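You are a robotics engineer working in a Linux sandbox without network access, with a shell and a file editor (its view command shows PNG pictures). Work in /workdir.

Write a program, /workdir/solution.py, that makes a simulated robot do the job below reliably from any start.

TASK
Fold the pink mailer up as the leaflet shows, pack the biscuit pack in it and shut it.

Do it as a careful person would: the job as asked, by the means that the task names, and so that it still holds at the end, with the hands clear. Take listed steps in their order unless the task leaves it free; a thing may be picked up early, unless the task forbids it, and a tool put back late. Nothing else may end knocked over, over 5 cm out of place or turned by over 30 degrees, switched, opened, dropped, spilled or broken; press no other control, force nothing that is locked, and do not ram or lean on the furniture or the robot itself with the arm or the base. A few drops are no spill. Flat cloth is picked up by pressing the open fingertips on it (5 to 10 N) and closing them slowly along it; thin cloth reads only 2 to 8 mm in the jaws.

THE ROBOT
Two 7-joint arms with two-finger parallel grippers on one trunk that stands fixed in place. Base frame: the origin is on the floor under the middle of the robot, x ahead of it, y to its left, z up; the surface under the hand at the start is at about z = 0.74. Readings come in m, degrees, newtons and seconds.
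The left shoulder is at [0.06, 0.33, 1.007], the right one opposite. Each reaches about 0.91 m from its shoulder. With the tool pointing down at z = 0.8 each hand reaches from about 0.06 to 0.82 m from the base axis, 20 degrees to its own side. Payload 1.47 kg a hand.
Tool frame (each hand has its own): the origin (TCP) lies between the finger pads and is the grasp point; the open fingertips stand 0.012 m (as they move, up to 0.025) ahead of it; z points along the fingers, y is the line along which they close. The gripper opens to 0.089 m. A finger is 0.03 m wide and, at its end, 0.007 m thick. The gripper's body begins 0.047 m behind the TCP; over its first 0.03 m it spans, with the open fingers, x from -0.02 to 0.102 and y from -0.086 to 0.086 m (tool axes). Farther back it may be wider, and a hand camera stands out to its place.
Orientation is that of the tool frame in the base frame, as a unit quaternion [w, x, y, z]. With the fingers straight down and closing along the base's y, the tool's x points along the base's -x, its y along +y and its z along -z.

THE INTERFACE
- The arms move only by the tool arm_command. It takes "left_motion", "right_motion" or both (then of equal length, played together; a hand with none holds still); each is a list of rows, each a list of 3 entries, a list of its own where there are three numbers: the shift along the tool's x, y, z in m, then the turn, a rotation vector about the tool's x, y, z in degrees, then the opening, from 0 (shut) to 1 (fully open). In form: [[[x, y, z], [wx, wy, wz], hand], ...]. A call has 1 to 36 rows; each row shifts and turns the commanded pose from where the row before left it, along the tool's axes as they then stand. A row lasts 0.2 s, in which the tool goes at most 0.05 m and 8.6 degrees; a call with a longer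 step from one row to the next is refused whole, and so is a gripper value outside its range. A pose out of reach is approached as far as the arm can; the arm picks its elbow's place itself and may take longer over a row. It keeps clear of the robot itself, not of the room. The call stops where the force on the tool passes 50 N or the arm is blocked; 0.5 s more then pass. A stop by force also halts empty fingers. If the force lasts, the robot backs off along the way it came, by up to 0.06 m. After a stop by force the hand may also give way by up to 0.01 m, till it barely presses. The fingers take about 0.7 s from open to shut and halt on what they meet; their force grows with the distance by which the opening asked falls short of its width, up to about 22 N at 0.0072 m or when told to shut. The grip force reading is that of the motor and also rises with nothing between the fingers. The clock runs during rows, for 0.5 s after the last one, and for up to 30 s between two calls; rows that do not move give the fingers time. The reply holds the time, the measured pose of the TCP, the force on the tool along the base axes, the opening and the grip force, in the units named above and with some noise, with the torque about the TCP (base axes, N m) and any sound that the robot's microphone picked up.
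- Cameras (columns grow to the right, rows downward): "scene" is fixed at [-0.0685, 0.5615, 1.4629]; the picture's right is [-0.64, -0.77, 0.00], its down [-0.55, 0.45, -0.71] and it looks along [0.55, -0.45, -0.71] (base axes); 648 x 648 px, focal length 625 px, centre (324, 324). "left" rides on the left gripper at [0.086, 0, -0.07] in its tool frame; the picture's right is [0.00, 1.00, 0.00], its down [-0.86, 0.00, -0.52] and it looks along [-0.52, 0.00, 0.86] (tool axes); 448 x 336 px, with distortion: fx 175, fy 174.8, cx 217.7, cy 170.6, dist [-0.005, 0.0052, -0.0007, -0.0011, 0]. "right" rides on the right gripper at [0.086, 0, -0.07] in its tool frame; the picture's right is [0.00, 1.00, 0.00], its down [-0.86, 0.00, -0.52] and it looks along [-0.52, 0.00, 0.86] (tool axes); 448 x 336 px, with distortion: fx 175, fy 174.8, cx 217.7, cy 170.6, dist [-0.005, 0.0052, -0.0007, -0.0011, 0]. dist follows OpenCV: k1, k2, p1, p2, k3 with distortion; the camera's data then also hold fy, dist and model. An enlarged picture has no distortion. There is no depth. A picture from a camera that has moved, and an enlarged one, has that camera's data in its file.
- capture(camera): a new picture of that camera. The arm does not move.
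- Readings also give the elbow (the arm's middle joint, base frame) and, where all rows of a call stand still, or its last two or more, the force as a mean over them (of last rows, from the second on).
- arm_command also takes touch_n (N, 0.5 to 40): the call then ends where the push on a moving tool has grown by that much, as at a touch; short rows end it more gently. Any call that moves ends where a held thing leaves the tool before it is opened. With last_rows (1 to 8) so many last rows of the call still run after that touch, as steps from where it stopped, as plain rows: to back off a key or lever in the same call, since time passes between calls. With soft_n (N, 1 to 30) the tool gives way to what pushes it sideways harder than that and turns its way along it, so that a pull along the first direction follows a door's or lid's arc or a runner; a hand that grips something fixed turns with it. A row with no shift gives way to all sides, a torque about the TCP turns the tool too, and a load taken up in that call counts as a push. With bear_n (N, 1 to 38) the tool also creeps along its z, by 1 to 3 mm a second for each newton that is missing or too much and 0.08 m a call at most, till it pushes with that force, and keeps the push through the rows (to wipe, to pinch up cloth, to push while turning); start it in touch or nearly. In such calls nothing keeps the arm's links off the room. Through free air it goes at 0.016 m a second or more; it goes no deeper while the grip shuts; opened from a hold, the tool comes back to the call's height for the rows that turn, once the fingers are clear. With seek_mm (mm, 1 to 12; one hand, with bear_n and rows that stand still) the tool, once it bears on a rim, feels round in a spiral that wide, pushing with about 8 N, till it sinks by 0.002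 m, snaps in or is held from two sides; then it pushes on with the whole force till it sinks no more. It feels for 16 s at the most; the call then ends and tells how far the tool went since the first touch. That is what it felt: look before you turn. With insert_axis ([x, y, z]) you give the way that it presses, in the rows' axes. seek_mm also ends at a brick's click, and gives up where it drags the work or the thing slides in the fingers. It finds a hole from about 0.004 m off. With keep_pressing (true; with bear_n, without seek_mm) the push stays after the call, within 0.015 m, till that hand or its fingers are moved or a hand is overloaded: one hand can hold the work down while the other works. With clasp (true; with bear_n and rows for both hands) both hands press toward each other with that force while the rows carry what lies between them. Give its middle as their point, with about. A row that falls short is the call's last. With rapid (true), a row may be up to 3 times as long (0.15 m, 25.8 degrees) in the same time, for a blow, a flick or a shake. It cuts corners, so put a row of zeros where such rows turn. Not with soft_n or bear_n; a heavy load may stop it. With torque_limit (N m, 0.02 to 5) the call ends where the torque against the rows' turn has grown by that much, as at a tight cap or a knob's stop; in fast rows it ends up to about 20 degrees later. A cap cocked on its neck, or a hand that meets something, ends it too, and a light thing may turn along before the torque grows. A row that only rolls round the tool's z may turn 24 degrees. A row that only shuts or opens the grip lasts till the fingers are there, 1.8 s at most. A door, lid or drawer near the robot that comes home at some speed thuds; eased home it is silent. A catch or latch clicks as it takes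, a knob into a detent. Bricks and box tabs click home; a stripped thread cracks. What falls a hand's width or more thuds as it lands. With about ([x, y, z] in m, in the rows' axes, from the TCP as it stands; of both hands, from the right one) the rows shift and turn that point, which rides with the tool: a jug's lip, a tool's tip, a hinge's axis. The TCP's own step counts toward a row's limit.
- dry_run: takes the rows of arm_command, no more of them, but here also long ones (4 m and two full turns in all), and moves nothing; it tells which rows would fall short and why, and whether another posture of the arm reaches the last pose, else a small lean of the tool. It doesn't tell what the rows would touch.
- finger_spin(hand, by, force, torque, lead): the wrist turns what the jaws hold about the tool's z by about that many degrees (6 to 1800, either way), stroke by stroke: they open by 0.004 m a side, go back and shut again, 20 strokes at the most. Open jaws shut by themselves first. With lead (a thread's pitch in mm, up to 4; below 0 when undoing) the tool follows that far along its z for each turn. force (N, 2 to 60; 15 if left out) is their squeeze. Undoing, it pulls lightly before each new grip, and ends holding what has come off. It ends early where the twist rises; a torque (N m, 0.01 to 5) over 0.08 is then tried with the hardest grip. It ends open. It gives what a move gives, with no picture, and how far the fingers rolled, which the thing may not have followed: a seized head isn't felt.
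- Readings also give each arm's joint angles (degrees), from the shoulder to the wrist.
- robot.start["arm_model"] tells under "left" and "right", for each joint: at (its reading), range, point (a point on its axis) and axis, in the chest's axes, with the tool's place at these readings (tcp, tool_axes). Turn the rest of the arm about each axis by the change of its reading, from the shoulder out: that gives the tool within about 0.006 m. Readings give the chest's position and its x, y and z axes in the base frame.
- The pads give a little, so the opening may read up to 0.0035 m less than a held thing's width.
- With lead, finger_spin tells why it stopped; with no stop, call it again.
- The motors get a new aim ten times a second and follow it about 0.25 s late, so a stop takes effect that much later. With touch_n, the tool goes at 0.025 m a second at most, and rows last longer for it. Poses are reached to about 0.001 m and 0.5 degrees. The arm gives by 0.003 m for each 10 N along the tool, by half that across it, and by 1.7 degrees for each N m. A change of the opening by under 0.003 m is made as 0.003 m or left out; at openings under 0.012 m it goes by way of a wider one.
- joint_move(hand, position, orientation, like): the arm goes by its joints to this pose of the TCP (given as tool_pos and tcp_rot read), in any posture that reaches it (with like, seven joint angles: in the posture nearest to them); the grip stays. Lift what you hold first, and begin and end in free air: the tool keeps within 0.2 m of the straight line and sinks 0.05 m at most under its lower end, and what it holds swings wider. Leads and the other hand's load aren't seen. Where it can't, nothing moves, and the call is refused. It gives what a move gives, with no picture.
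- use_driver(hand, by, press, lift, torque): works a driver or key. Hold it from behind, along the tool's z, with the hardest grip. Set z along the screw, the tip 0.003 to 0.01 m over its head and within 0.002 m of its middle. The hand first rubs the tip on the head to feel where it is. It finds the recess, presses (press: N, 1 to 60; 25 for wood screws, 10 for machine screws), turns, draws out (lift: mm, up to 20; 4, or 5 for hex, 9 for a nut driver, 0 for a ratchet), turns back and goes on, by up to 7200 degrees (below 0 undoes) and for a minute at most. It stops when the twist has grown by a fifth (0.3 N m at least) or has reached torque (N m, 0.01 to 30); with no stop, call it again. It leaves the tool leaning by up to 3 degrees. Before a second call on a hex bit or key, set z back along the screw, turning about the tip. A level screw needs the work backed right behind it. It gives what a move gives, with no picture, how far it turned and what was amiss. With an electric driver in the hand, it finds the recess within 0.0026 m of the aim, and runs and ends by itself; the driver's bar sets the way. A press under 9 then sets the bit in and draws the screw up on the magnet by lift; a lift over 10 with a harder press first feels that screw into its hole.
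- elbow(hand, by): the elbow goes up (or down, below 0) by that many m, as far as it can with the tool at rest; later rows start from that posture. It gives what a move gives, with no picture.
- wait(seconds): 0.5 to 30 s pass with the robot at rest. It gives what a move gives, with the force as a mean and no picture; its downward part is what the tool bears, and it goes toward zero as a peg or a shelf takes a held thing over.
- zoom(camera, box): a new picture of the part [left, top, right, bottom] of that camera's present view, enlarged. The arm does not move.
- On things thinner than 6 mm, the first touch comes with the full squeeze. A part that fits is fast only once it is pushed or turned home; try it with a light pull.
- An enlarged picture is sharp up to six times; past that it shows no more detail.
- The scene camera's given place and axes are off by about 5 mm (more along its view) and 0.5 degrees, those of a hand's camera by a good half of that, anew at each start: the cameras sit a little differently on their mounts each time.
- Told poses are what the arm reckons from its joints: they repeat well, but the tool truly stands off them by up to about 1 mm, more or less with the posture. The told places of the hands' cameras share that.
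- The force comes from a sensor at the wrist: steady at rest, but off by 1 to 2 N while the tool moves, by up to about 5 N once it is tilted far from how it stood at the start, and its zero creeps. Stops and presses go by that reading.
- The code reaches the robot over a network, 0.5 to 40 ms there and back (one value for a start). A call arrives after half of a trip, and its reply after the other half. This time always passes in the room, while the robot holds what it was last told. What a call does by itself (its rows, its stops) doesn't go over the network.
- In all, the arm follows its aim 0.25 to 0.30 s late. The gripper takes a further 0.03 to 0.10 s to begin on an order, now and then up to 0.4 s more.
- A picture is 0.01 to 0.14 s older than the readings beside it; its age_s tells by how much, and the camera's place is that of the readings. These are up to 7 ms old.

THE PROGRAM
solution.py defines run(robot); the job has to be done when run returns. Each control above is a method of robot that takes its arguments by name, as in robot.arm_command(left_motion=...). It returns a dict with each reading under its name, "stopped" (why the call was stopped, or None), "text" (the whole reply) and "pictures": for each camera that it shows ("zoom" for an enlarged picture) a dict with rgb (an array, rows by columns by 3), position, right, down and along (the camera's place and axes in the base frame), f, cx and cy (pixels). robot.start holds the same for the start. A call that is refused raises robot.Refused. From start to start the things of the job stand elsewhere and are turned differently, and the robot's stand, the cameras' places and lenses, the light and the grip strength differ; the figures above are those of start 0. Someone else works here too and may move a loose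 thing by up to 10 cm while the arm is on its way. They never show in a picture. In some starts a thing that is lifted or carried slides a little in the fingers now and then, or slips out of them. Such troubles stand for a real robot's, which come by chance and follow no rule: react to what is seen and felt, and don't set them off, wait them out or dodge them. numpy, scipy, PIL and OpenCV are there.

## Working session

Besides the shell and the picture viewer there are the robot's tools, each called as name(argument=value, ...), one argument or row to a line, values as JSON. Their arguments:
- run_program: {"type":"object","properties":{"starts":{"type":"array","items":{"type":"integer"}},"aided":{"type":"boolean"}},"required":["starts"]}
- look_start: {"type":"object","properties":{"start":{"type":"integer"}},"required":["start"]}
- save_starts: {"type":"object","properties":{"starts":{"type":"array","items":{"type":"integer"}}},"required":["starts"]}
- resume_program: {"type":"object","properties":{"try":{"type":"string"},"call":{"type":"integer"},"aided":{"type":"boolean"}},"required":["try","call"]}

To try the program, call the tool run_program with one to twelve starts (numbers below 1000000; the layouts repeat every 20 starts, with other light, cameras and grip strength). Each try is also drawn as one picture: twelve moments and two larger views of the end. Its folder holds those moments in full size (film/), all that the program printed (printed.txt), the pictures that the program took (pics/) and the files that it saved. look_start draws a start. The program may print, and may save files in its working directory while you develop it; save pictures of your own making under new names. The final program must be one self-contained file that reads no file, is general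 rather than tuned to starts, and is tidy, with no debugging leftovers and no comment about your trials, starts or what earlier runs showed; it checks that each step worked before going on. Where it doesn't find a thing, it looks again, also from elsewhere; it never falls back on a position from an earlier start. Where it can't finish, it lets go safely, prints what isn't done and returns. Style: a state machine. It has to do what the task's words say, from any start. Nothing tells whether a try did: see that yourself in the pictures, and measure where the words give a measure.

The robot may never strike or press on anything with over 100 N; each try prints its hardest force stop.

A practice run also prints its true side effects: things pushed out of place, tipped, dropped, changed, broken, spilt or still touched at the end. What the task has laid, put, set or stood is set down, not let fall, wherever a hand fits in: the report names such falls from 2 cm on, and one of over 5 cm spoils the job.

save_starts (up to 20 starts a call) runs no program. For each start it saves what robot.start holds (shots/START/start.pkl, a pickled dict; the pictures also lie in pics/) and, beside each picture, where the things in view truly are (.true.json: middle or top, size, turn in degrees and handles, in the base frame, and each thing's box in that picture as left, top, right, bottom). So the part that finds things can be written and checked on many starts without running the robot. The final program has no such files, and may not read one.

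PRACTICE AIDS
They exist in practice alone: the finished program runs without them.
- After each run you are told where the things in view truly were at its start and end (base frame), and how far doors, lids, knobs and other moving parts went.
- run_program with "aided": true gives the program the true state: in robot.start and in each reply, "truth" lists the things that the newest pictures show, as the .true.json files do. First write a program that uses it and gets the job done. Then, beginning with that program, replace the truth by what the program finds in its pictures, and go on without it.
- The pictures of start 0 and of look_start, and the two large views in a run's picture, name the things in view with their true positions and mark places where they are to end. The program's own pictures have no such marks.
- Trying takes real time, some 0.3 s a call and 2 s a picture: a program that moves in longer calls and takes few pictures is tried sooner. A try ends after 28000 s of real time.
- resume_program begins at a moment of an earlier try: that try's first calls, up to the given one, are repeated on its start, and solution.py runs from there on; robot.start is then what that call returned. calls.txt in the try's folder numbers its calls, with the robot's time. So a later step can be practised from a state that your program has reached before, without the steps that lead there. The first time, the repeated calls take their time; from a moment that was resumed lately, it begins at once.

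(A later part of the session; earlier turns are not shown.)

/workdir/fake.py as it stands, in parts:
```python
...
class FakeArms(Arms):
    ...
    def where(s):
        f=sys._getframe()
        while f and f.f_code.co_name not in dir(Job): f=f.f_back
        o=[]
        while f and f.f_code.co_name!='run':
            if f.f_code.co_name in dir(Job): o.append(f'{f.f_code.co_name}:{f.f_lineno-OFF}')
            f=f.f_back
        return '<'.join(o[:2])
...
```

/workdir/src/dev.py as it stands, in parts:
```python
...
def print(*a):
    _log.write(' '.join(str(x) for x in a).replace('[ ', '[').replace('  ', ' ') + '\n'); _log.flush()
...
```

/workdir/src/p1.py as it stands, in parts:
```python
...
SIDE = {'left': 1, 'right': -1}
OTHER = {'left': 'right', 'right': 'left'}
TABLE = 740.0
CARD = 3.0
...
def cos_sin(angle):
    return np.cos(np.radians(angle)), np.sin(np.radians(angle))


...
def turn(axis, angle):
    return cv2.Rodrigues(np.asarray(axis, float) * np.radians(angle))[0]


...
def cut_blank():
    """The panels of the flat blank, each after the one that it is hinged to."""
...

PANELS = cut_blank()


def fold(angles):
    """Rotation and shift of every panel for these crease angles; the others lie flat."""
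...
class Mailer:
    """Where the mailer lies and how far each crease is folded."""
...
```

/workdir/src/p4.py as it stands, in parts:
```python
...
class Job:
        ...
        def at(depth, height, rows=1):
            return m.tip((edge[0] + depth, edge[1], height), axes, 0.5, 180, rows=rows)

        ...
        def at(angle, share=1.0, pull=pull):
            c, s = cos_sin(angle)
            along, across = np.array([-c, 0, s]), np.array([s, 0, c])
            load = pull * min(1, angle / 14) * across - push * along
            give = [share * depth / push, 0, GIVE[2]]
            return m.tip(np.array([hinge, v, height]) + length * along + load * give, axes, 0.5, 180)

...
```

View /workdir/v/b.png

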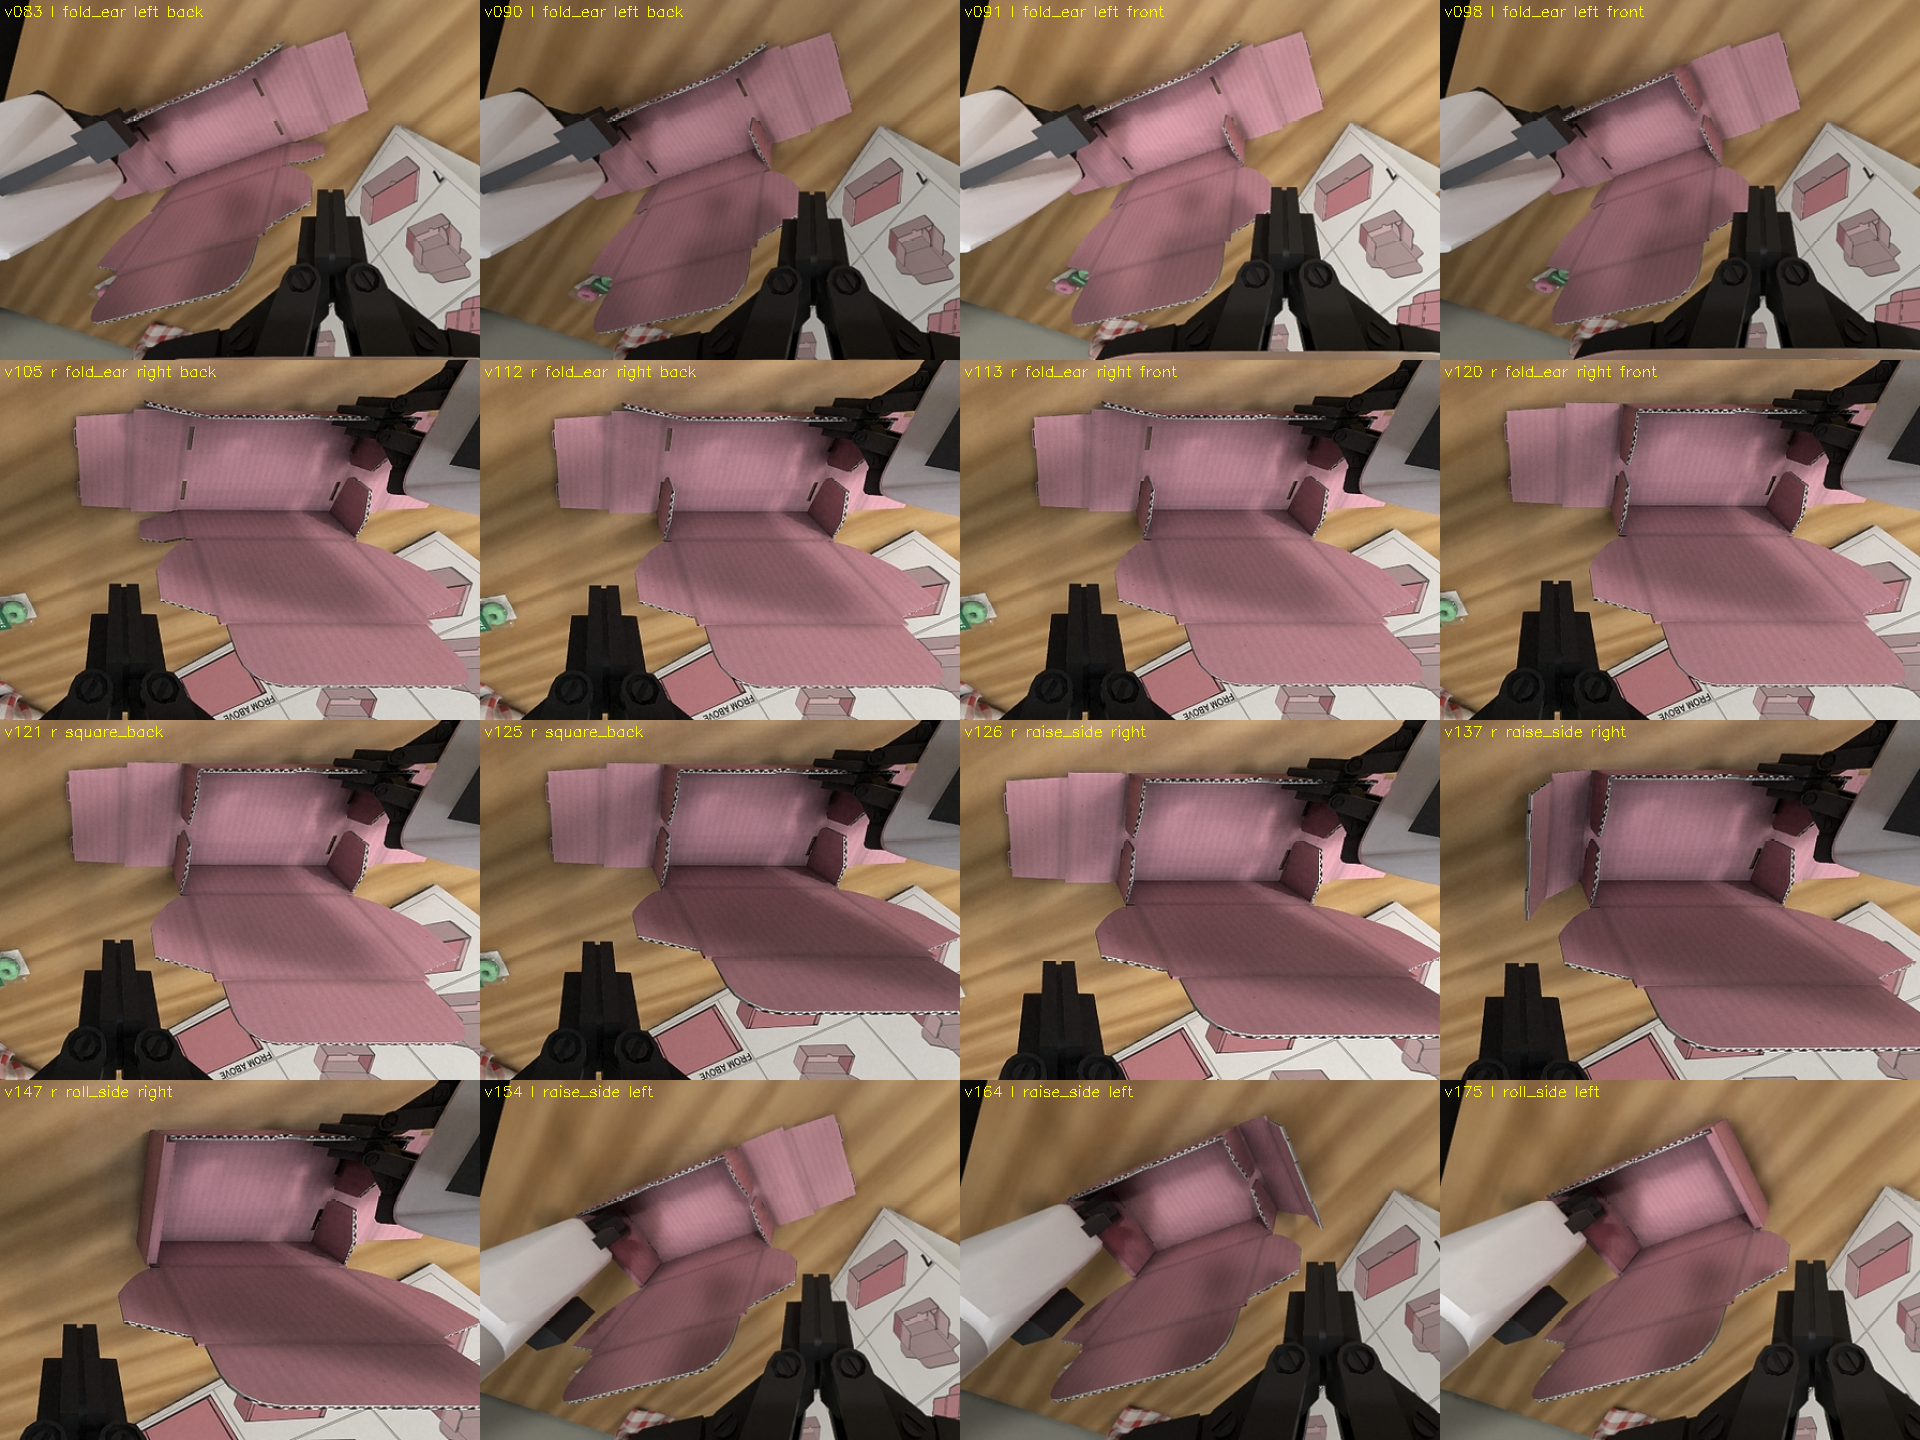

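View /workdir/v/a.png

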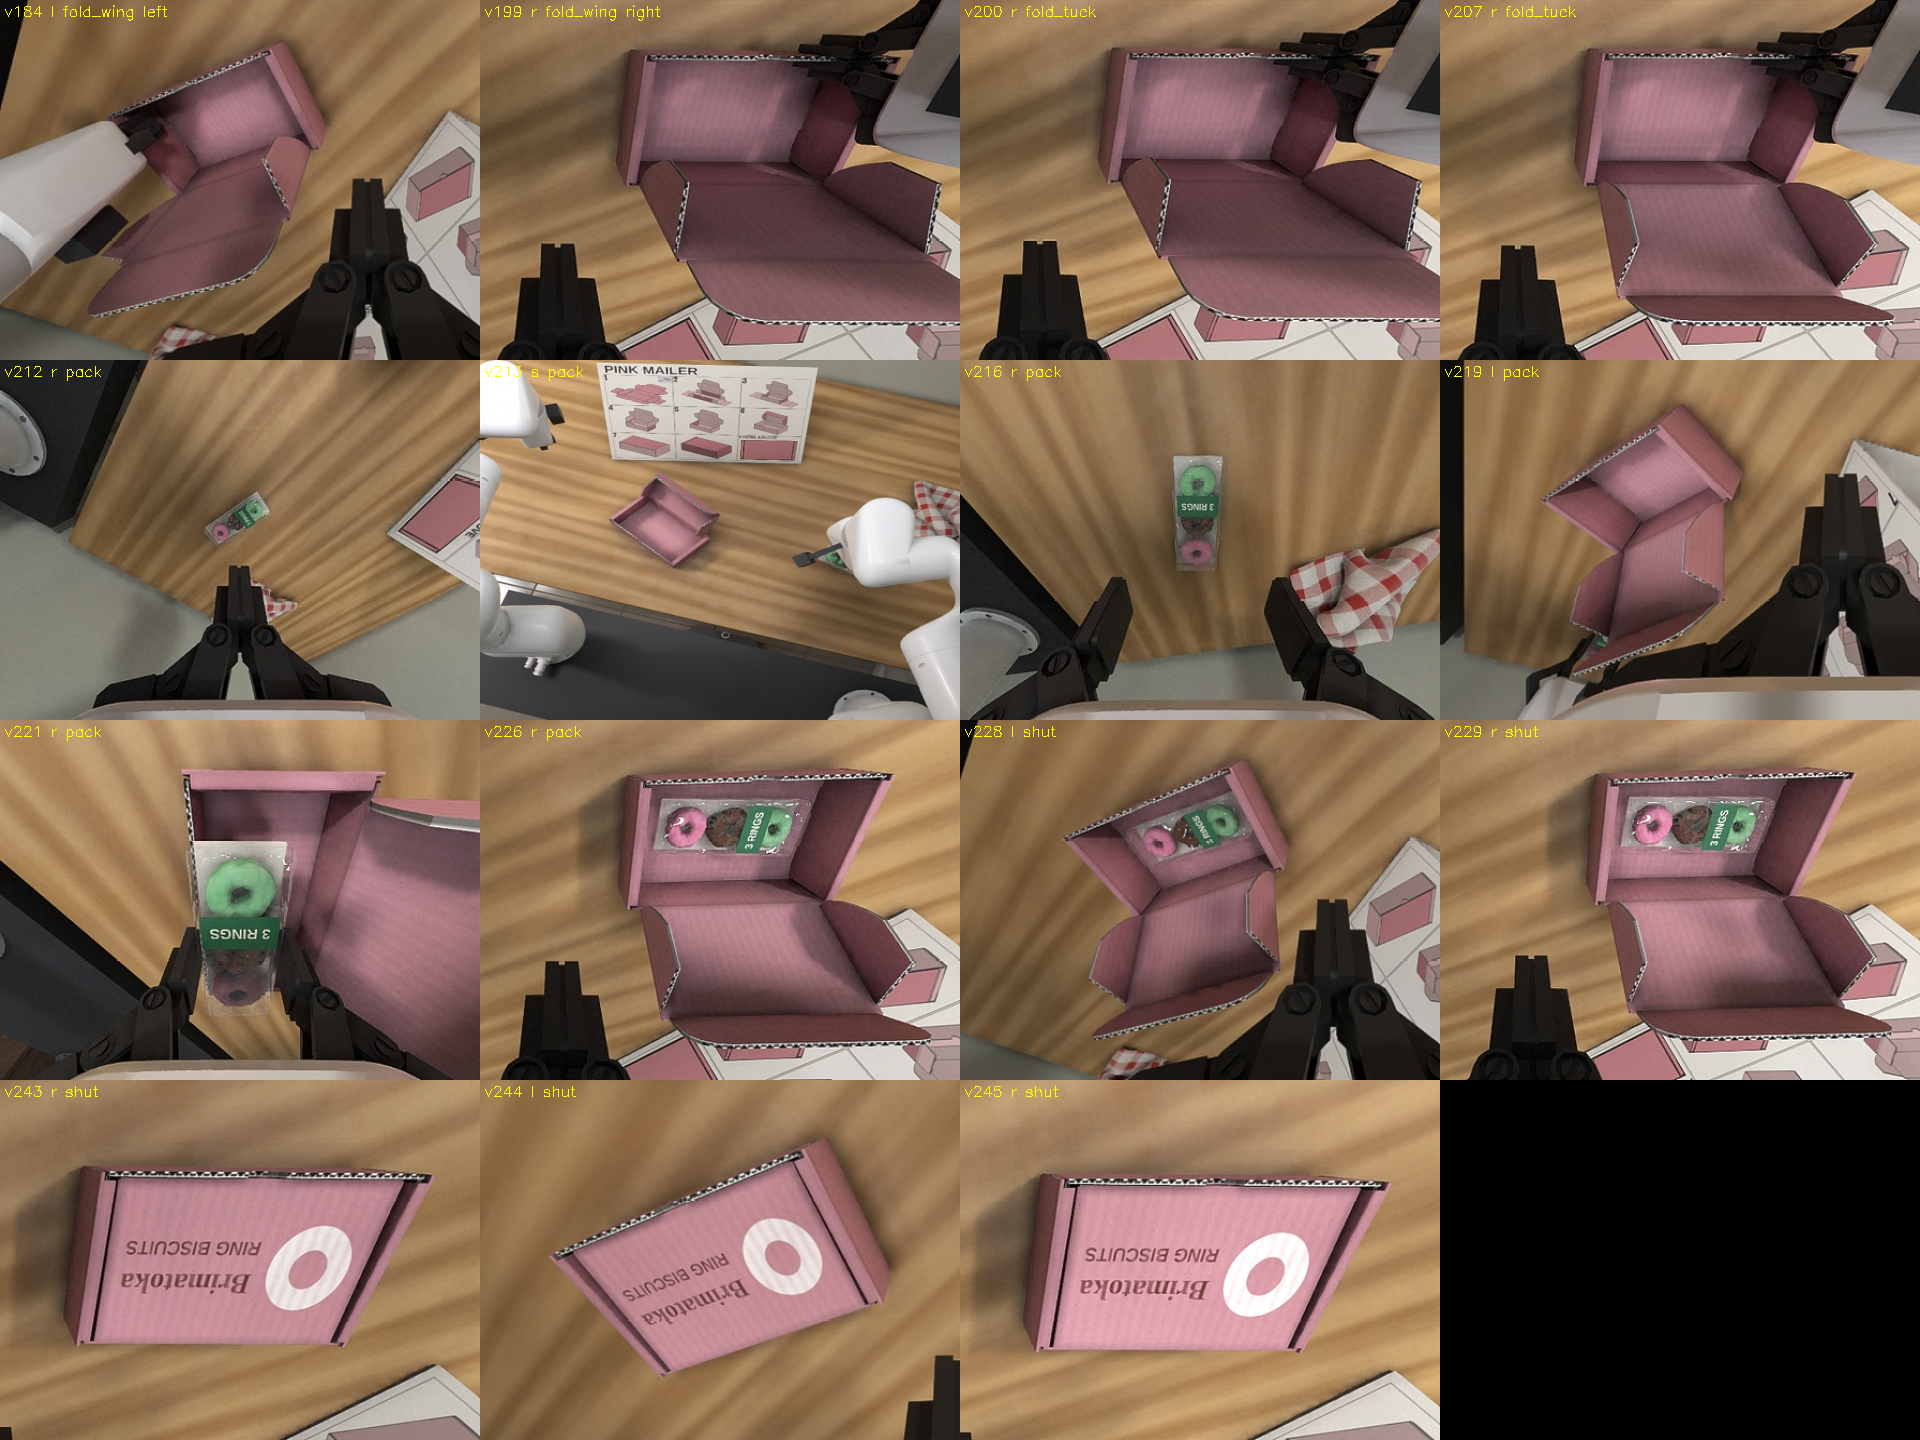

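```bash
cd /workdir && export OMP_NUM_THREADS=1 && cat > /tmp/a.py <<'E'
import pickle,glob,json,numpy as np,cv2
for s in range(20):
    f=glob.glob(f'shots/{s}/pics/*scene*.true.json')[0]; t=json.load(open(f)); t=t['things'] if isinstance(t,dict) else t
    T={x['name']:x for x in t}
    print(s,[(k,T[k]['centre'],T[k]['yaw']) for k in('pink mailer','biscuit pack') if k in T])
for r in sorted(glob.glob('runs/051_*')+glob.glob('runs/048_*')):
    last=None;o=[]
    for f in sorted(glob.glob(r+'/v*.pkl')):
        d=pickle.load(open(f,'rb')); p=d['T'].get('biscuit pack')
        if p and (p['centre'],p['yaw'])!=last and d['state'][0]!='shut': last=(p['centre'],p['yaw']); o.append((f[-7:-4],last))
    print(r,o[:3])
d=pickle.load(open('runs/051_start33/v120.pkl','rb')); print({k:(v.shape if hasattr(v,'shape') else v) for k,v in d['pic'].items()}); print(d['T']['pink mailer']); print(d['T']['biscuit pack']); print(d['T']['lid'])
ims=[]
for f in ('runs/051_start33/v120.pkl','runs/051_start44/v012.pkl','runs/051_start52/v199.pkl'):
    import os
    if not os.path.exists(f): f=sorted(glob.glob(os.path.dirname(f)+'/v*.pkl'))[33]
    rgb=pickle.load(open(f,'rb'))['pic']['rgb']; a=rgb.astype(np.float32); M=(a[...,0]+a[...,2])/2-a[...,1]; L=a.mean(2)
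    g=lambda x:cv2.cvtColor(np.clip(x*255,0,255).astype(np.uint8),cv2.COLOR_GRAY2BGR)
    ims.append(np.hstack([cv2.resize(x,(640,480)) for x in (rgb[:,:,::-1].copy(),g((M+15)/75),g((M/(L+20)+.1)/.5))]))
cv2.imwrite('v/a.png',np.vstack(ims))
E
python /tmp/a.py
```

```text
0 [('pink mailer', [0.37, 0.193, 0.741], -100.0), ('biscuit pack', [0.523, -0.147, 0.75], 0.0)]
1 [('pink mailer', [0.406, 0.167, 0.741], -64.0), ('biscuit pack', [0.547, -0.172, 0.75], 123.0)]
2 [('pink mailer', [0.346, 0.139, 0.741], -103.0), ('biscuit pack', [0.544, -0.138, 0.75], -103.0)]
3 [('pink mailer', [0.411, 0.172, 0.741], -96.0), ('biscuit pack', [0.588, -0.084, 0.75], 129.0)]
4 [('pink mailer', [0.387, 0.172, 0.741], -93.0), ('biscuit pack', [0.534, -0.123, 0.75], -159.0)]
5 [('pink mailer', [0.34, 0.161, 0.741], -86.0), ('biscuit pack', [0.497, -0.123, 0.75], 128.0)]
6 [('pink mailer', [0.301, 0.161, 0.741], -91.0), ('biscuit pack', [0.439, -0.167, 0.75], 147.0)]
7 [('pink mailer', [0.351, 0.074, 0.741], -82.0), ('biscuit pack', [0.504, -0.271, 0.75], -143.0)]
8 [('pink mailer', [0.312, 0.044, 0.741], -94.0), ('biscuit pack', [0.453, -0.262, 0.75], -165.0)]
9 [('pink mailer', [0.309, 0.113, 0.741], -87.0), ('biscuit pack', [0.44, -0.208, 0.75], -22.0)]
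10 [('pink mailer', [0.344, 0.099, 0.741], -87.0), ('biscuit pack', [0.537, -0.14, 0.75], -128.0)]
11 [('pink mailer', [0.359, 0.109, 0.741], -83.0), ('biscuit pack', [0.499, -0.14, 0.75], -78.0)]
12 [('pink mailer', [0.32, 0.181, 0.741], -101.0), ('biscuit pack', [0.486, -0.204, 0.75], -151.0)]
13 [('pink mailer', [0.332, 0.211, 0.741], -93.0), ('biscuit pack', [0.444, -0.201, 0.75], 76.0)]
14 [('pink mailer', [0.334, 0.113, 0.741], -81.0), ('biscuit pack', [0.511, -0.135, 0.75], -90.0)]
15 [('pink mailer', [0.359, 0.136, 0.741], -94.0), ('biscuit pack', [0.549, -0.125, 0.75], 40.0)]
16 [('pink mailer', [0.39, 0.118, 0.741], -101.0), ('biscuit pack', [0.604, -0.131, 0.75], -15.0)]
17 [('pink mailer', [0.326, 0.134, 0.741], -101.0), ('biscuit pack', [0.45, -0.11, 0.75], 148.0)]
18 [('pink mailer', [0.311, 0.166, 0.741], -78.0), ('biscuit pack', [0.491, -0.173, 0.75], 25.0)]
19 [('pink mailer', [0.385, 0.194, 0.741], -94.0), ('biscuit pack', [0.545, -0.118, 0.75], 140.0)]
runs/048_start1 [('005', ([0.547, -0.172, 0.75], 123.0)), ('215', ([0.547, -0.172, 0.773], 123.0)), ('217', ([0.392, 0.218, 0.828], 64.0))]
runs/048_start8 [('005', ([0.453, -0.262, 0.75], -165.0)), ('217', ([0.453, -0.262, 0.772], -165.0)), ('219', ([0.39, 0.221, 0.827], -117.0))]
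runs/051_start26 [('005', ([0.439, -0.167, 0.75], 147.0)), ('261', ([0.439, -0.167, 0.772], 147.0)), ('263', ([0.39, 0.22, 0.827], 64.0))]
runs/051_start33 [('005', ([0.444, -0.201, 0.75], 76.0)), ('219', ([0.444, -0.201, 0.773], 76.0)), ('221', ([0.39, 0.219, 0.827], 63.0))]
runs/051_start39 [('005', ([0.545, -0.118, 0.75], 140.0)), ('217', ([0.545, -0.118, 0.772], 140.0)), ('219', ([0.39, 0.22, 0.827], 63.0))]
runs/051_start44 [('005', ([0.534, -0.123, 0.75], -159.0)), ('218', ([0.535, -0.123, 0.772], -159.0)), ('220', ([0.39, 0.221, 0.827], -117.0))]
runs/051_start52 [('005', ([0.486, -0.204, 0.75], -151.0)), ('219', ([0.486, -0.204, 0.773], -151.0)), ('221', ([0.39, 0.22, 0.828], -117.0))]
runs/051_start67 [('005', ([0.504, -0.271, 0.75], -143.0)), ('217', ([0.504, -0.271, 0.773], -143.0)), ('219', ([0.392, 0.22, 0.828], -117.0))]
{'position': (3,), 'right': (3,), 'down': (3,), 'along': (3,), 'f': 261.4, 'cx': 102.5, 'cy': 171.5, 'age_s': 0.035, 'rgb': (333, 448, 3)}
{'name': 'pink mailer', 'centre': [0.409, 0.209, 0.742], 'size': [0.186, 0.105, 0.003], 'yaw': -117.0, 'tilt': 0, 'foot_top_z': [0.74, 0.743]}
{'name': 'biscuit pack', 'centre': [0.444, -0.201, 0.75], 'size': [0.13, 0.05, 0.021], 'yaw': 76.0, 'tilt': 0, 'foot_top_z': [0.74, 0.761]}
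{'name': 'pink mailer lid', 'centre': [0.474, 0.176, 0.843], 'moves': 'turns', 'axis': [-0.45, -0.89, 0.0], 'pivot': [0.465, 0.18, 0.793], 'now': 0.7, 'shut_open': [90.0, 0.0]}
```

View /workdir/v/a.png

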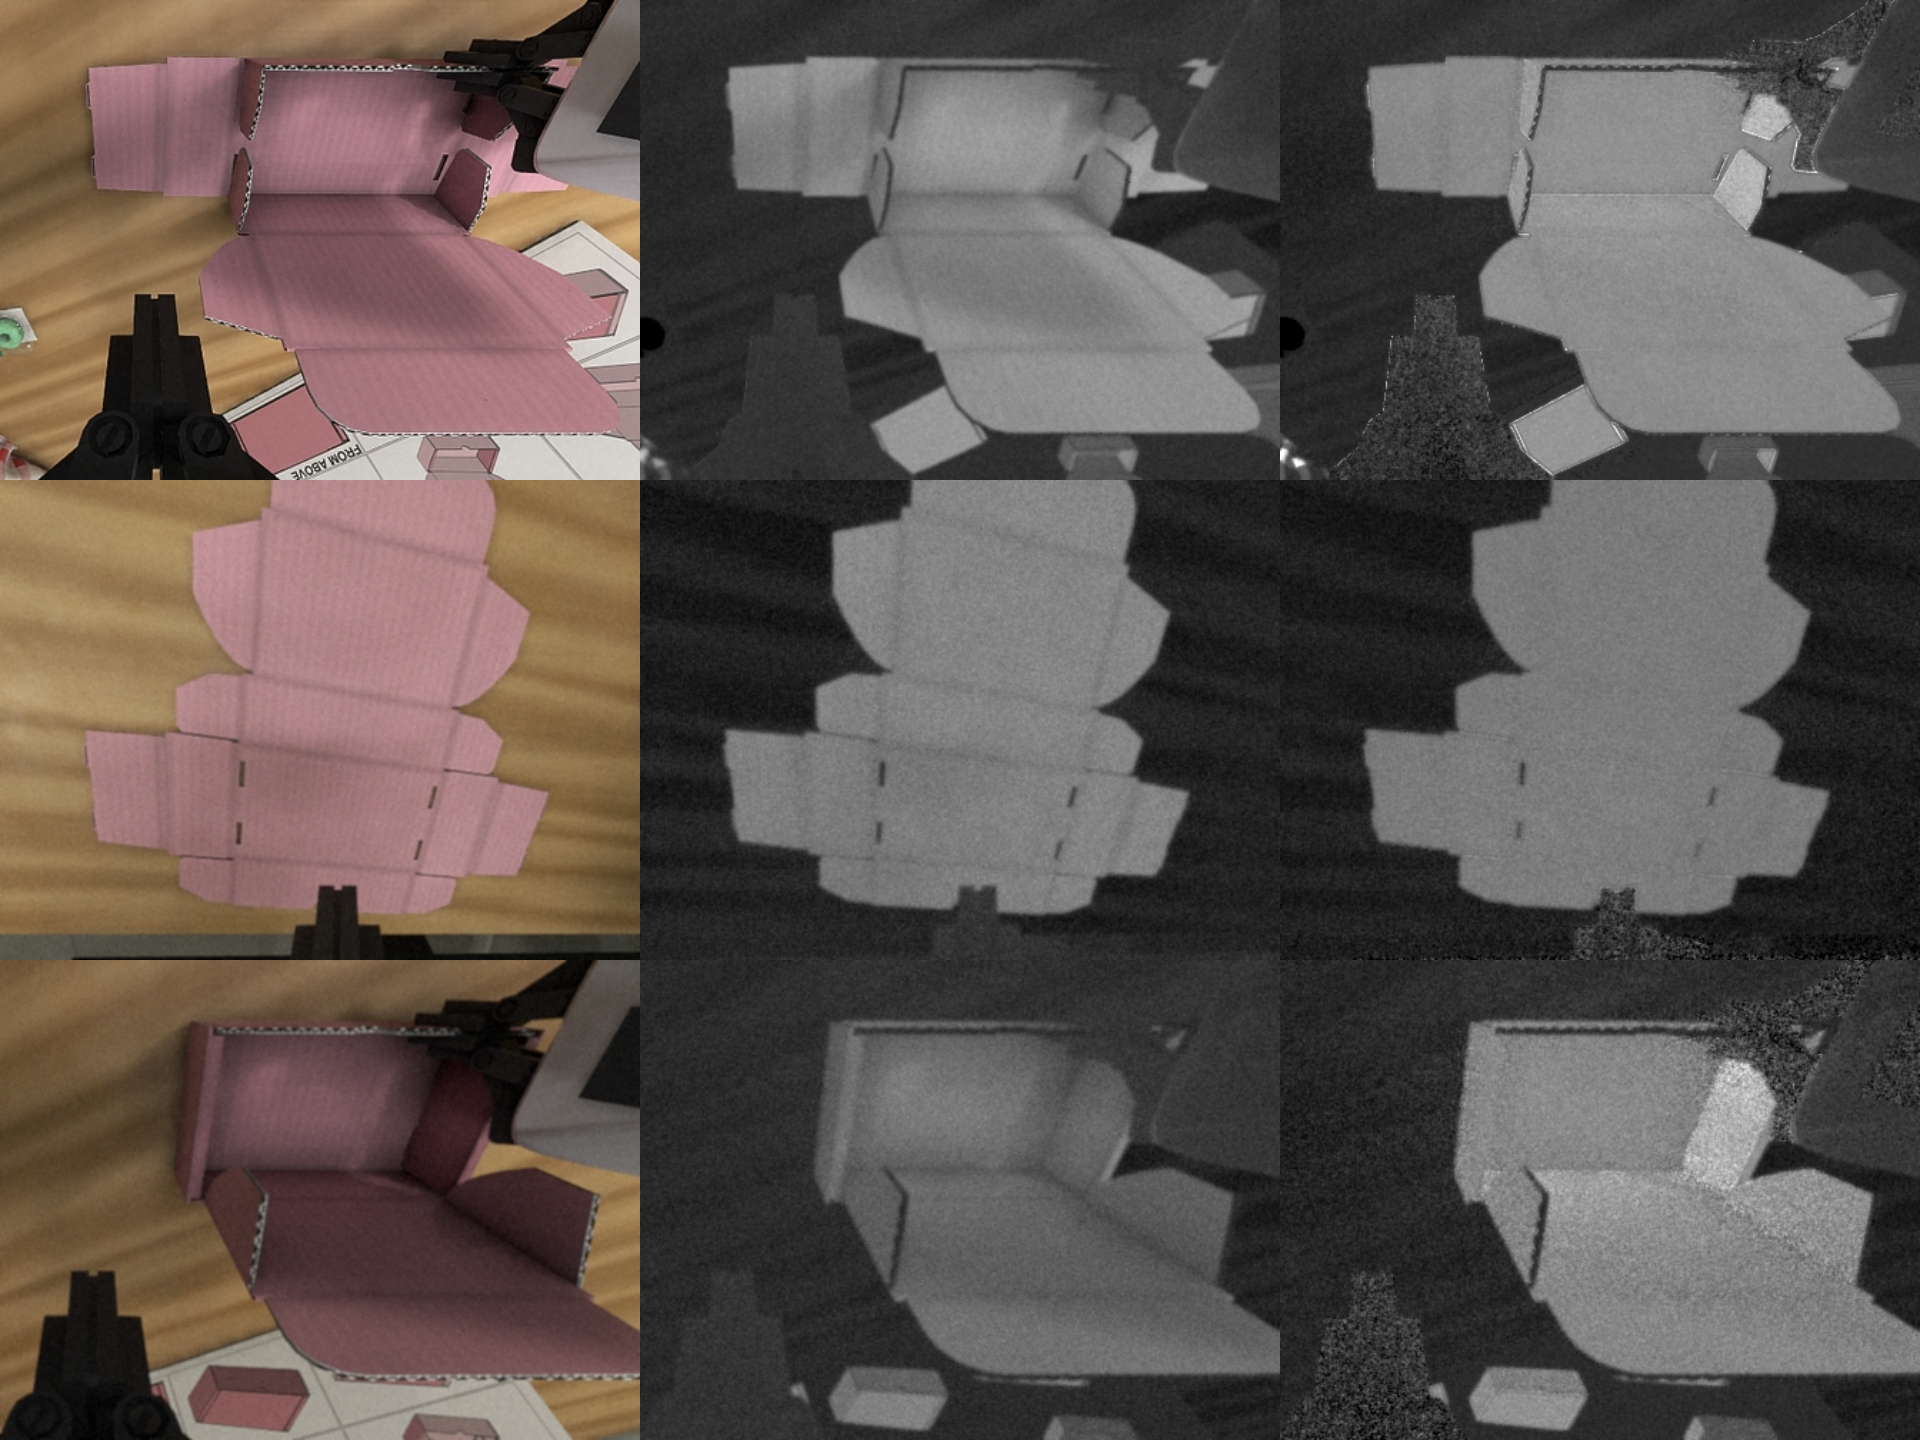

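```bash
cd /workdir && export OMP_NUM_THREADS=1
cat > src/p2.py <<'E'


# ---------------------------------------------------------------- pictures

def chart_blank():
    """A chart of the flat blank in half millimetres, and points all along the rims of its panels."""
    chart = np.full((760, 860), -1, np.int8)
    loops = [(index, panel.outline) for index, panel in enumerate(PANELS.values())] + [(-1, slot) for slot in SLOTS]
    rows = []
    for index, outline in loops:
        corners = np.array(outline, np.float32)
        cv2.fillPoly(chart, [np.round((corners[:, ::-1] + [215, 120]) * 2).astype(int)], index)
        sense = np.sign(cv2.contourArea(corners, True)) * (1 if index >= 0 else -1)
        for start, line in zip(corners, np.roll(corners, -1, 0) - corners):
            length = np.linalg.norm(line)
            count = round(length / 6)
            rows += [(max(index, 0), *(start + line * (part + 0.5) / count), 0,
                      sense * line[1] / length, -sense * line[0] / length, 0) for part in range(count)]
    rows = np.array(rows)
    return chart, rows[:, 0].astype(int), rows[:, 1:4], rows[:, 4:]


def panel_at(u, v):
    return CHART[np.clip(2 * u + 240.5, 0, 759).astype(int), np.clip(2 * v + 430.5, 0, 859).astype(int)]


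CHART, RIM_PANEL, RIM, RIM_OUTWARD = chart_blank()
RIM_CUT = panel_at(*(RIM + RIM_OUTWARD).T[:2]) < 0
Edges = namedtuple('Edges', 'index flat pixels outward length depth')


class Picture:
    """An undistorted picture, its camera, and the edges in it at which pink ends."""

    def __init__(self, camera, data):
        self.camera, self.rgb = camera, data['rgb'].astype(np.float32)
        self.place = np.array(data['position']) * 1000
        self.axes = np.transpose([data['right'], data['down'], data['along']])
        self.f, self.centre = data['f'], np.array([data['cx'], data['cy']]) - 0.5
        self.size = np.array(self.rgb.shape[1::-1])
        pink = cv2.GaussianBlur(self.rgb @ np.float32([0.5, -1, 0.5]), (0, 0), 1)
        light = cv2.GaussianBlur(self.rgb.mean(2), (0, 0), 4) + 25
        self.pink = pink / light
        self.fall = -np.dstack(np.gradient(pink)[::-1]) / light[..., None]
        self.maps = {}

    def pose(self, mount):
        return self.place + self.axes @ mount[:3], self.axes @ turn(mount[3:], 1)

    def project(self, seen):
        return seen[..., :2] / np.maximum(seen[..., 2:], 1) * self.f + self.centre

    def rays(self, pixels):
        return np.c_[(pixels - self.centre) / self.f, np.ones(len(pixels))]

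    def match(self, pixels, outward, slack):
        """How clearly pink ends within slack pixels of these places, in about these directions."""
        if slack not in self.maps:
            fall = -np.dstack(np.gradient(np.clip(self.pink, 0.03, 0.19))[::-1])
            steep = np.linalg.norm(fall, axis=2)
            clear = np.clip((steep - 0.008) / 0.014, 0, 1)
            disc = cv2.getStructuringElement(cv2.MORPH_ELLIPSE, (2 * slack + 1,) * 2)
            self.maps[slack] = np.pad([
                cv2.dilate(cv2.blur(clear * (fall @ np.float32(cos_sin(15 * k)) > 0.95 * steep), (3, 3)), disc)
                for k in range(24)], ((0, 0), (1, 1), (1, 1)))
        x, y = np.moveaxis(np.clip(pixels + 1.5, 0, self.size + 1).astype(int), -1, 0)
        way = np.round(np.arctan2(outward[..., 1], outward[..., 0]) * 12 / np.pi).astype(int) % 24
        return self.maps[slack][way, y, x]

    def nearest_edge(self, pixels, outward, slack):
        """How far along these directions pink really ends, and how clearly it does."""
        steps = np.arange(-slack - 1, slack + 1.1, 0.5)
        spots = (pixels[:, None] + steps[:, None] * outward[:, None]).astype(np.float32)
        fall = cv2.remap(self.fall, spots, None, cv2.INTER_LINEAR)
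        along = (fall * outward[:, None]).sum(2)
        left, middle, right = along[:, :-2], along[:, 1:-1], along[:, 2:]
        peak = (middle >= left) & (middle > right) & (middle > 0.85 * np.linalg.norm(fall, axis=2)[:, 1:-1])
        clear = np.clip((middle - 0.01) / 0.015, 0, 1) * peak
        best = np.arange(len(pixels)), np.argmax(clear * np.exp(-(steps[1:-1] / slack) ** 2), 1)
        finer = 0.25 * (left - right)[best] / np.minimum((left + right - 2 * middle)[best], -1e-9)
        return steps[1:-1][best[1]] + np.clip(finer, -0.25, 0.25), clear[best]


# ---------------------------------------------------------------- fitting the mailer to pictures

CREASES = list(PANELS)[1:]
UNKNOWNS = ['x', 'y', 'heading', 'rock', *CREASES, *((camera, k) for camera in CAMERAS for k in range(6))]


class Fit:
    """The mailer's place and crease angles, and the cameras' seats, that explain some pictures."""

    def __init__(self, pictures, mailer, mounts):
        self.pictures = pictures
        self.state = dict(x=mailer.origin[0], y=mailer.origin[1], heading=mailer.heading, rock=0, **mailer.angles)
        self.state.update({(camera, k): mounts[camera][k] for camera in CAMERAS for k in range(6)})

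    def frames(self, state):
        """Per picture, the rotations and shifts that take the flat panels into the camera's frame."""
        bends, shifts = map(np.array, zip(*fold(state).values()))
        rock, level = turn(Y, state['rock']), turn(Z, state['heading'])
        origin = [state['x'], state['y'], TABLE] + level @ (52.5 * (X - rock[:, 0]))
        frames = []
        for picture in self.pictures:
            place, axes = picture.pose(np.array([state[picture.camera, k] for k in range(6)]))
            whole = axes.T @ level @ rock
            frames.append((whole @ bends, shifts @ whole.T + (origin - place) @ axes))
        return frames

    @staticmethod
    def seen(frame, index, flat):
        axes, shifts = frame
        return np.einsum('nij,nj->ni', axes[RIM_PANEL[index]], flat) + shifts[RIM_PANEL[index]]

    def edges(self, picture, frame):
        """The rim points that are in sight and have the room or a cut edge beyond them."""
        axes, shifts = frame
        eye = -np.einsum('pji,pj->pi', axes, shifts) - CARD / 2 * Z
        facing = np.sign(eye[RIM_PANEL, 2])[:, None] * Z
        index, flat = np.arange(len(RIM)), RIM + CARD / 2 * (Z + facing)
        seen = self.seen(frame, index, flat)
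        pixels = picture.project(seen)
        keep = (seen[:, 2] > 50) & np.all((pixels > 3) & (pixels < picture.size - 4), 1)
        index, flat, pixels, depth, facing = index[keep], flat[keep], pixels[keep], seen[keep, 2], facing[keep]
        along, out, through = (picture.project(self.seen(frame, index, flat + way)) - pixels for way in (
            np.cross(Z, RIM_OUTWARD[index]), RIM_OUTWARD[index], -CARD * facing))
        length = np.linalg.norm(along, axis=1)
        outward = along[:, ::-1] * [1, -1] / (length[:, None] + 1e-9)
        outward *= np.sign((outward * out).sum(1))[:, None]
        rays = picture.rays(np.r_[pixels - 1.5 * outward, pixels + 2 * outward]) @ axes
        reach = -eye[:, 2:] / (rays[..., 2] + 1e-12)
        panels = np.arange(len(PANELS))[:, None]
        hit = (panel_at(eye[:, :1] + reach * rays[..., 0], eye[:, 1:2] + reach * rays[..., 1]) == panels) & (reach > 0)
        hit &= np.tile(RIM_PANEL[index], 2) != panels
        inside, outside = np.where(hit, reach, np.inf).min(0).reshape(2, -1)
        cut_shows = RIM_CUT[index] & ((through * outward).sum(1) > 1.5)
        keep = (np.minimum(inside, outside) > depth - 1) & (cut_shows | np.isinf(outside))
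        return Edges(*(part[keep] for part in (index, flat, pixels, outward, np.minimum(length, 1.5), depth)))

    def score(self, state, slack=2):
        total = 0
        for picture, frame in zip(self.pictures, self.frames(state)):
            edges = self.edges(picture, frame)
            total += edges.length @ (picture.match(edges.pixels, edges.outward, slack) - 0.15)
        return total

    def choose(self, changes, slack=2):
        """Take on the best of some changes to the state."""
        self.state = max(({**self.state, **change} for change in [{}, *changes]), key=lambda s: self.score(s, slack))

    def refine(self, spread, slacks=(5, 3, 2, 2)):
        """Draw the rims onto the nearest edges; spread tells how far each unknown may plausibly stray."""
        names, sigma = list(spread), np.array(list(spread.values()))
        start = np.array([self.state[name] for name in names])
        change = np.zeros(len(names))

        def state_at(change):
            return {**self.state, **dict(zip(names, start + sigma * change))}

        for slack in slacks:
            frames = self.frames(state_at(change))
            found = [self.edges(*pair) for pair in zip(self.pictures, frames)]
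            found = [(n, edges) for n, edges in enumerate(found) if len(edges.index)]
            if not found:
                return

            def offsets(frames):
                return np.concatenate([((self.pictures[n].project(self.seen(frames[n], e.index, e.flat)) - e.pixels)
                                        * e.outward).sum(1) for n, e in found])

            slopes = np.transpose([offsets(self.frames(state_at(change + 1e-3 * unit))) * 1e3
                                   for unit in np.eye(len(names))])
            gaps, clear = np.hstack([self.pictures[n].nearest_edge(e.pixels, e.outward, slack) for n, e in found])
            noise = np.concatenate([np.hypot(0.6, 0.5 * self.pictures[n].f / e.depth) for n, e in found])
            trust = clear * np.concatenate([e.length for _, e in found]) / noise ** 2
            step = np.zeros(len(names))
            for _ in range(5):
                weights = trust / (1 + ((gaps - slopes @ step) / (0.4 * slack * noise)) ** 2)
                step = np.linalg.solve(slopes.T * weights @ slopes + 4 * np.eye(len(names)),
                                       slopes.T @ (weights * gaps) - 4 * change)
            change += step
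        self.state = state_at(change)

    def support(self):
        """Per panel, the length of rim that should show, and the length that does."""
        due, shown = np.zeros((2, len(PANELS)))
        for picture, frame in zip(self.pictures, self.frames(self.state)):
            edges = self.edges(picture, frame)
            if len(edges.index):
                gaps, clear = picture.nearest_edge(edges.pixels, edges.outward, 2)
                near = abs(gaps) < np.hypot(1, picture.f / edges.depth)
                np.add.at(due, RIM_PANEL[edges.index], 6 * edges.length)
                np.add.at(shown, RIM_PANEL[edges.index], 6 * edges.length * near * (clear > 0.3))
        return due, shown
E
python - <<'E'
import re
s=open('/workdir/src/p1.py').read()
if 'SLOTS' not in s:
    s=s.replace("PANELS = cut_blank()\n","PANELS = cut_blank()\nSLOTS = [[(16 * u, 84 * v), (38.5 * u, 84 * v), (38.5 * u, 88.7 * v), (16 * u, 88.7 * v)]\n         for u in (1, -1) for v in (1, -1)]\n")
    s=s.replace("TABLE = 740.0","CAMERAS = ('left', 'right', 'scene')\nTABLE = 740.0")
open('/workdir/src/p1.py','w').write(s)
E
cat > vt.py <<'E'
import os; os.environ['OMP_NUM_THREADS']='1'
import pickle,glob,time,sys
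exec(open('/workdir/src/p1.py').read()+open('/workdir/src/p2.py').read())
np.set_printoptions(precision=1,suppress=True,linewidth=200)
def load(f):
    d=pickle.load(open(f,'rb')); d['P']=Picture(d['cam'],d['pic']); t=d['T']['pink mailer']
    m=Mailer(t['centre'][0]*1000,t['centre'][1]*1000,(t['yaw']+270)%360-180); m.angles.update(d['ang']); d['m']=m; d['f']=f
    return d
def draw(fit,n=0,scale=2):
    p=fit.pictures[n]; e=fit.edges(p,fit.frames(fit.state)[n]); im=cv2.resize(p.rgb[:,:,::-1].astype(np.uint8),None,fx=scale,fy=scale,interpolation=cv2.INTER_CUBIC)
    if len(e.index):
      g,c=p.nearest_edge(e.pixels,e.outward,2)
      for q,o,gg,cc in zip(e.pixels,e.outward,g,c):
        a=(q+.5)*scale-.5; col=(0,255,0) if cc>.3 and abs(gg)<1.4 else (255,128,0)
        cv2.line(im,tuple((a*16).astype(int).tolist()),tuple(((a+o*4)*16).astype(int).tolist()),col,1,cv2.LINE_AA,4)
    out=np.zeros((int(336*scale),int(448*scale),3),np.uint8); h,w=min(len(im),len(out)),min(im.shape[1],out.shape[1]); out[:h,:w]=im[:h,:w]; return out
def sheet(ims,cols):
    while len(ims)%cols: ims.append(ims[0]*0)
    cv2.imwrite('/workdir/v/a.png',np.vstack([np.hstack(ims[i:i+cols]) for i in range(0,len(ims),cols)]))
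def ab(n): return ''.join(w[0] for w in n.split()).upper()
def zero(): return {c:np.zeros(6) for c in CAMERAS}
E
cat > /tmp/a.py <<'E'
exec(open('/workdir/vt.py').read())
print(len(RIM))
for r in sorted(glob.glob('runs/051_*')):
    D=[load(f) for f in sorted(glob.glob(r+'/v*.pkl'))[:4]]
    fit=Fit([d['P'] for d in D],D[0]['m'],zero()); t=time.time()
    sp=dict(x=10,y=10,heading=3,**{}); sp.update({(c,k):3 if k<3 else .4 for c in SIDE for k in range(6)})
    fit.refine(sp,(8,6,4,3,2,2)); s=fit.state; due,sh=fit.support()
    print(r,np.array([s['x'],s['y'],s['heading']])-[*D[0]['m'].origin[:2],D[0]['m'].heading],*[np.array([s[c,k] for k in range(6)]).round(2).tolist() for c in SIDE],'%.2f %.2fs'%(sh.sum()/due.sum(),time.time()-t))
t=time.time(); fit.score(fit.state); print(time.time()-t); t=time.time(); fit.score(fit.state); print(time.time()-t)
sheet([draw(fit,n) for n in range(4)],2)
E
python /tmp/a.py
```

```text
927
runs/051_start26 [-0.3  0.5 -0.3] [-2.68, -1.98, 7.33, 0.03, 0.04, 0.33] [-1.94, 2.23, 0.71, -0.04, 0.08, 0.07] 0.92 0.07s
runs/051_start33 [ 0.8 -0.8  0.3] [-2.55, 1.14, 3.81, 0.01, 0.23, -0.38] [-3.22, -2.71, 3.85, -0.11, 0.49, -0.67] 0.93 0.07s
runs/051_start39 [0.7 0.1 0.1] [0.41, 0.41, 7.48, -0.26, -0.02, -0.05] [-2.05, -0.07, 4.54, 0.07, -0.1, 0.15] 0.93 0.07s
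runs/051_start44 [ 0.   0.4 -0.3] [2.03, -3.66, 2.81, 0.21, -0.09, 0.24] [-2.48, -3.42, -1.28, 0.34, -0.09, -0.24] 0.92 0.07s
runs/051_start52 [ 1.  -0.7 -0. ] [-1.02, -2.72, 1.6, 0.26, 0.24, -0.75] [-0.17, 1.02, 2.38, 0.1, 0.32, -0.55] 0.90 0.07s
runs/051_start67 [ 0.3  1.7 -0.2] [0.49, -2.12, 0.6, 0.3, -0.15, 0.54] [1.65, -0.53, 0.48, 0.23, -0.12, 0.43] 0.90 0.07s
0.0978553295135498
0.0045163631439208984
```

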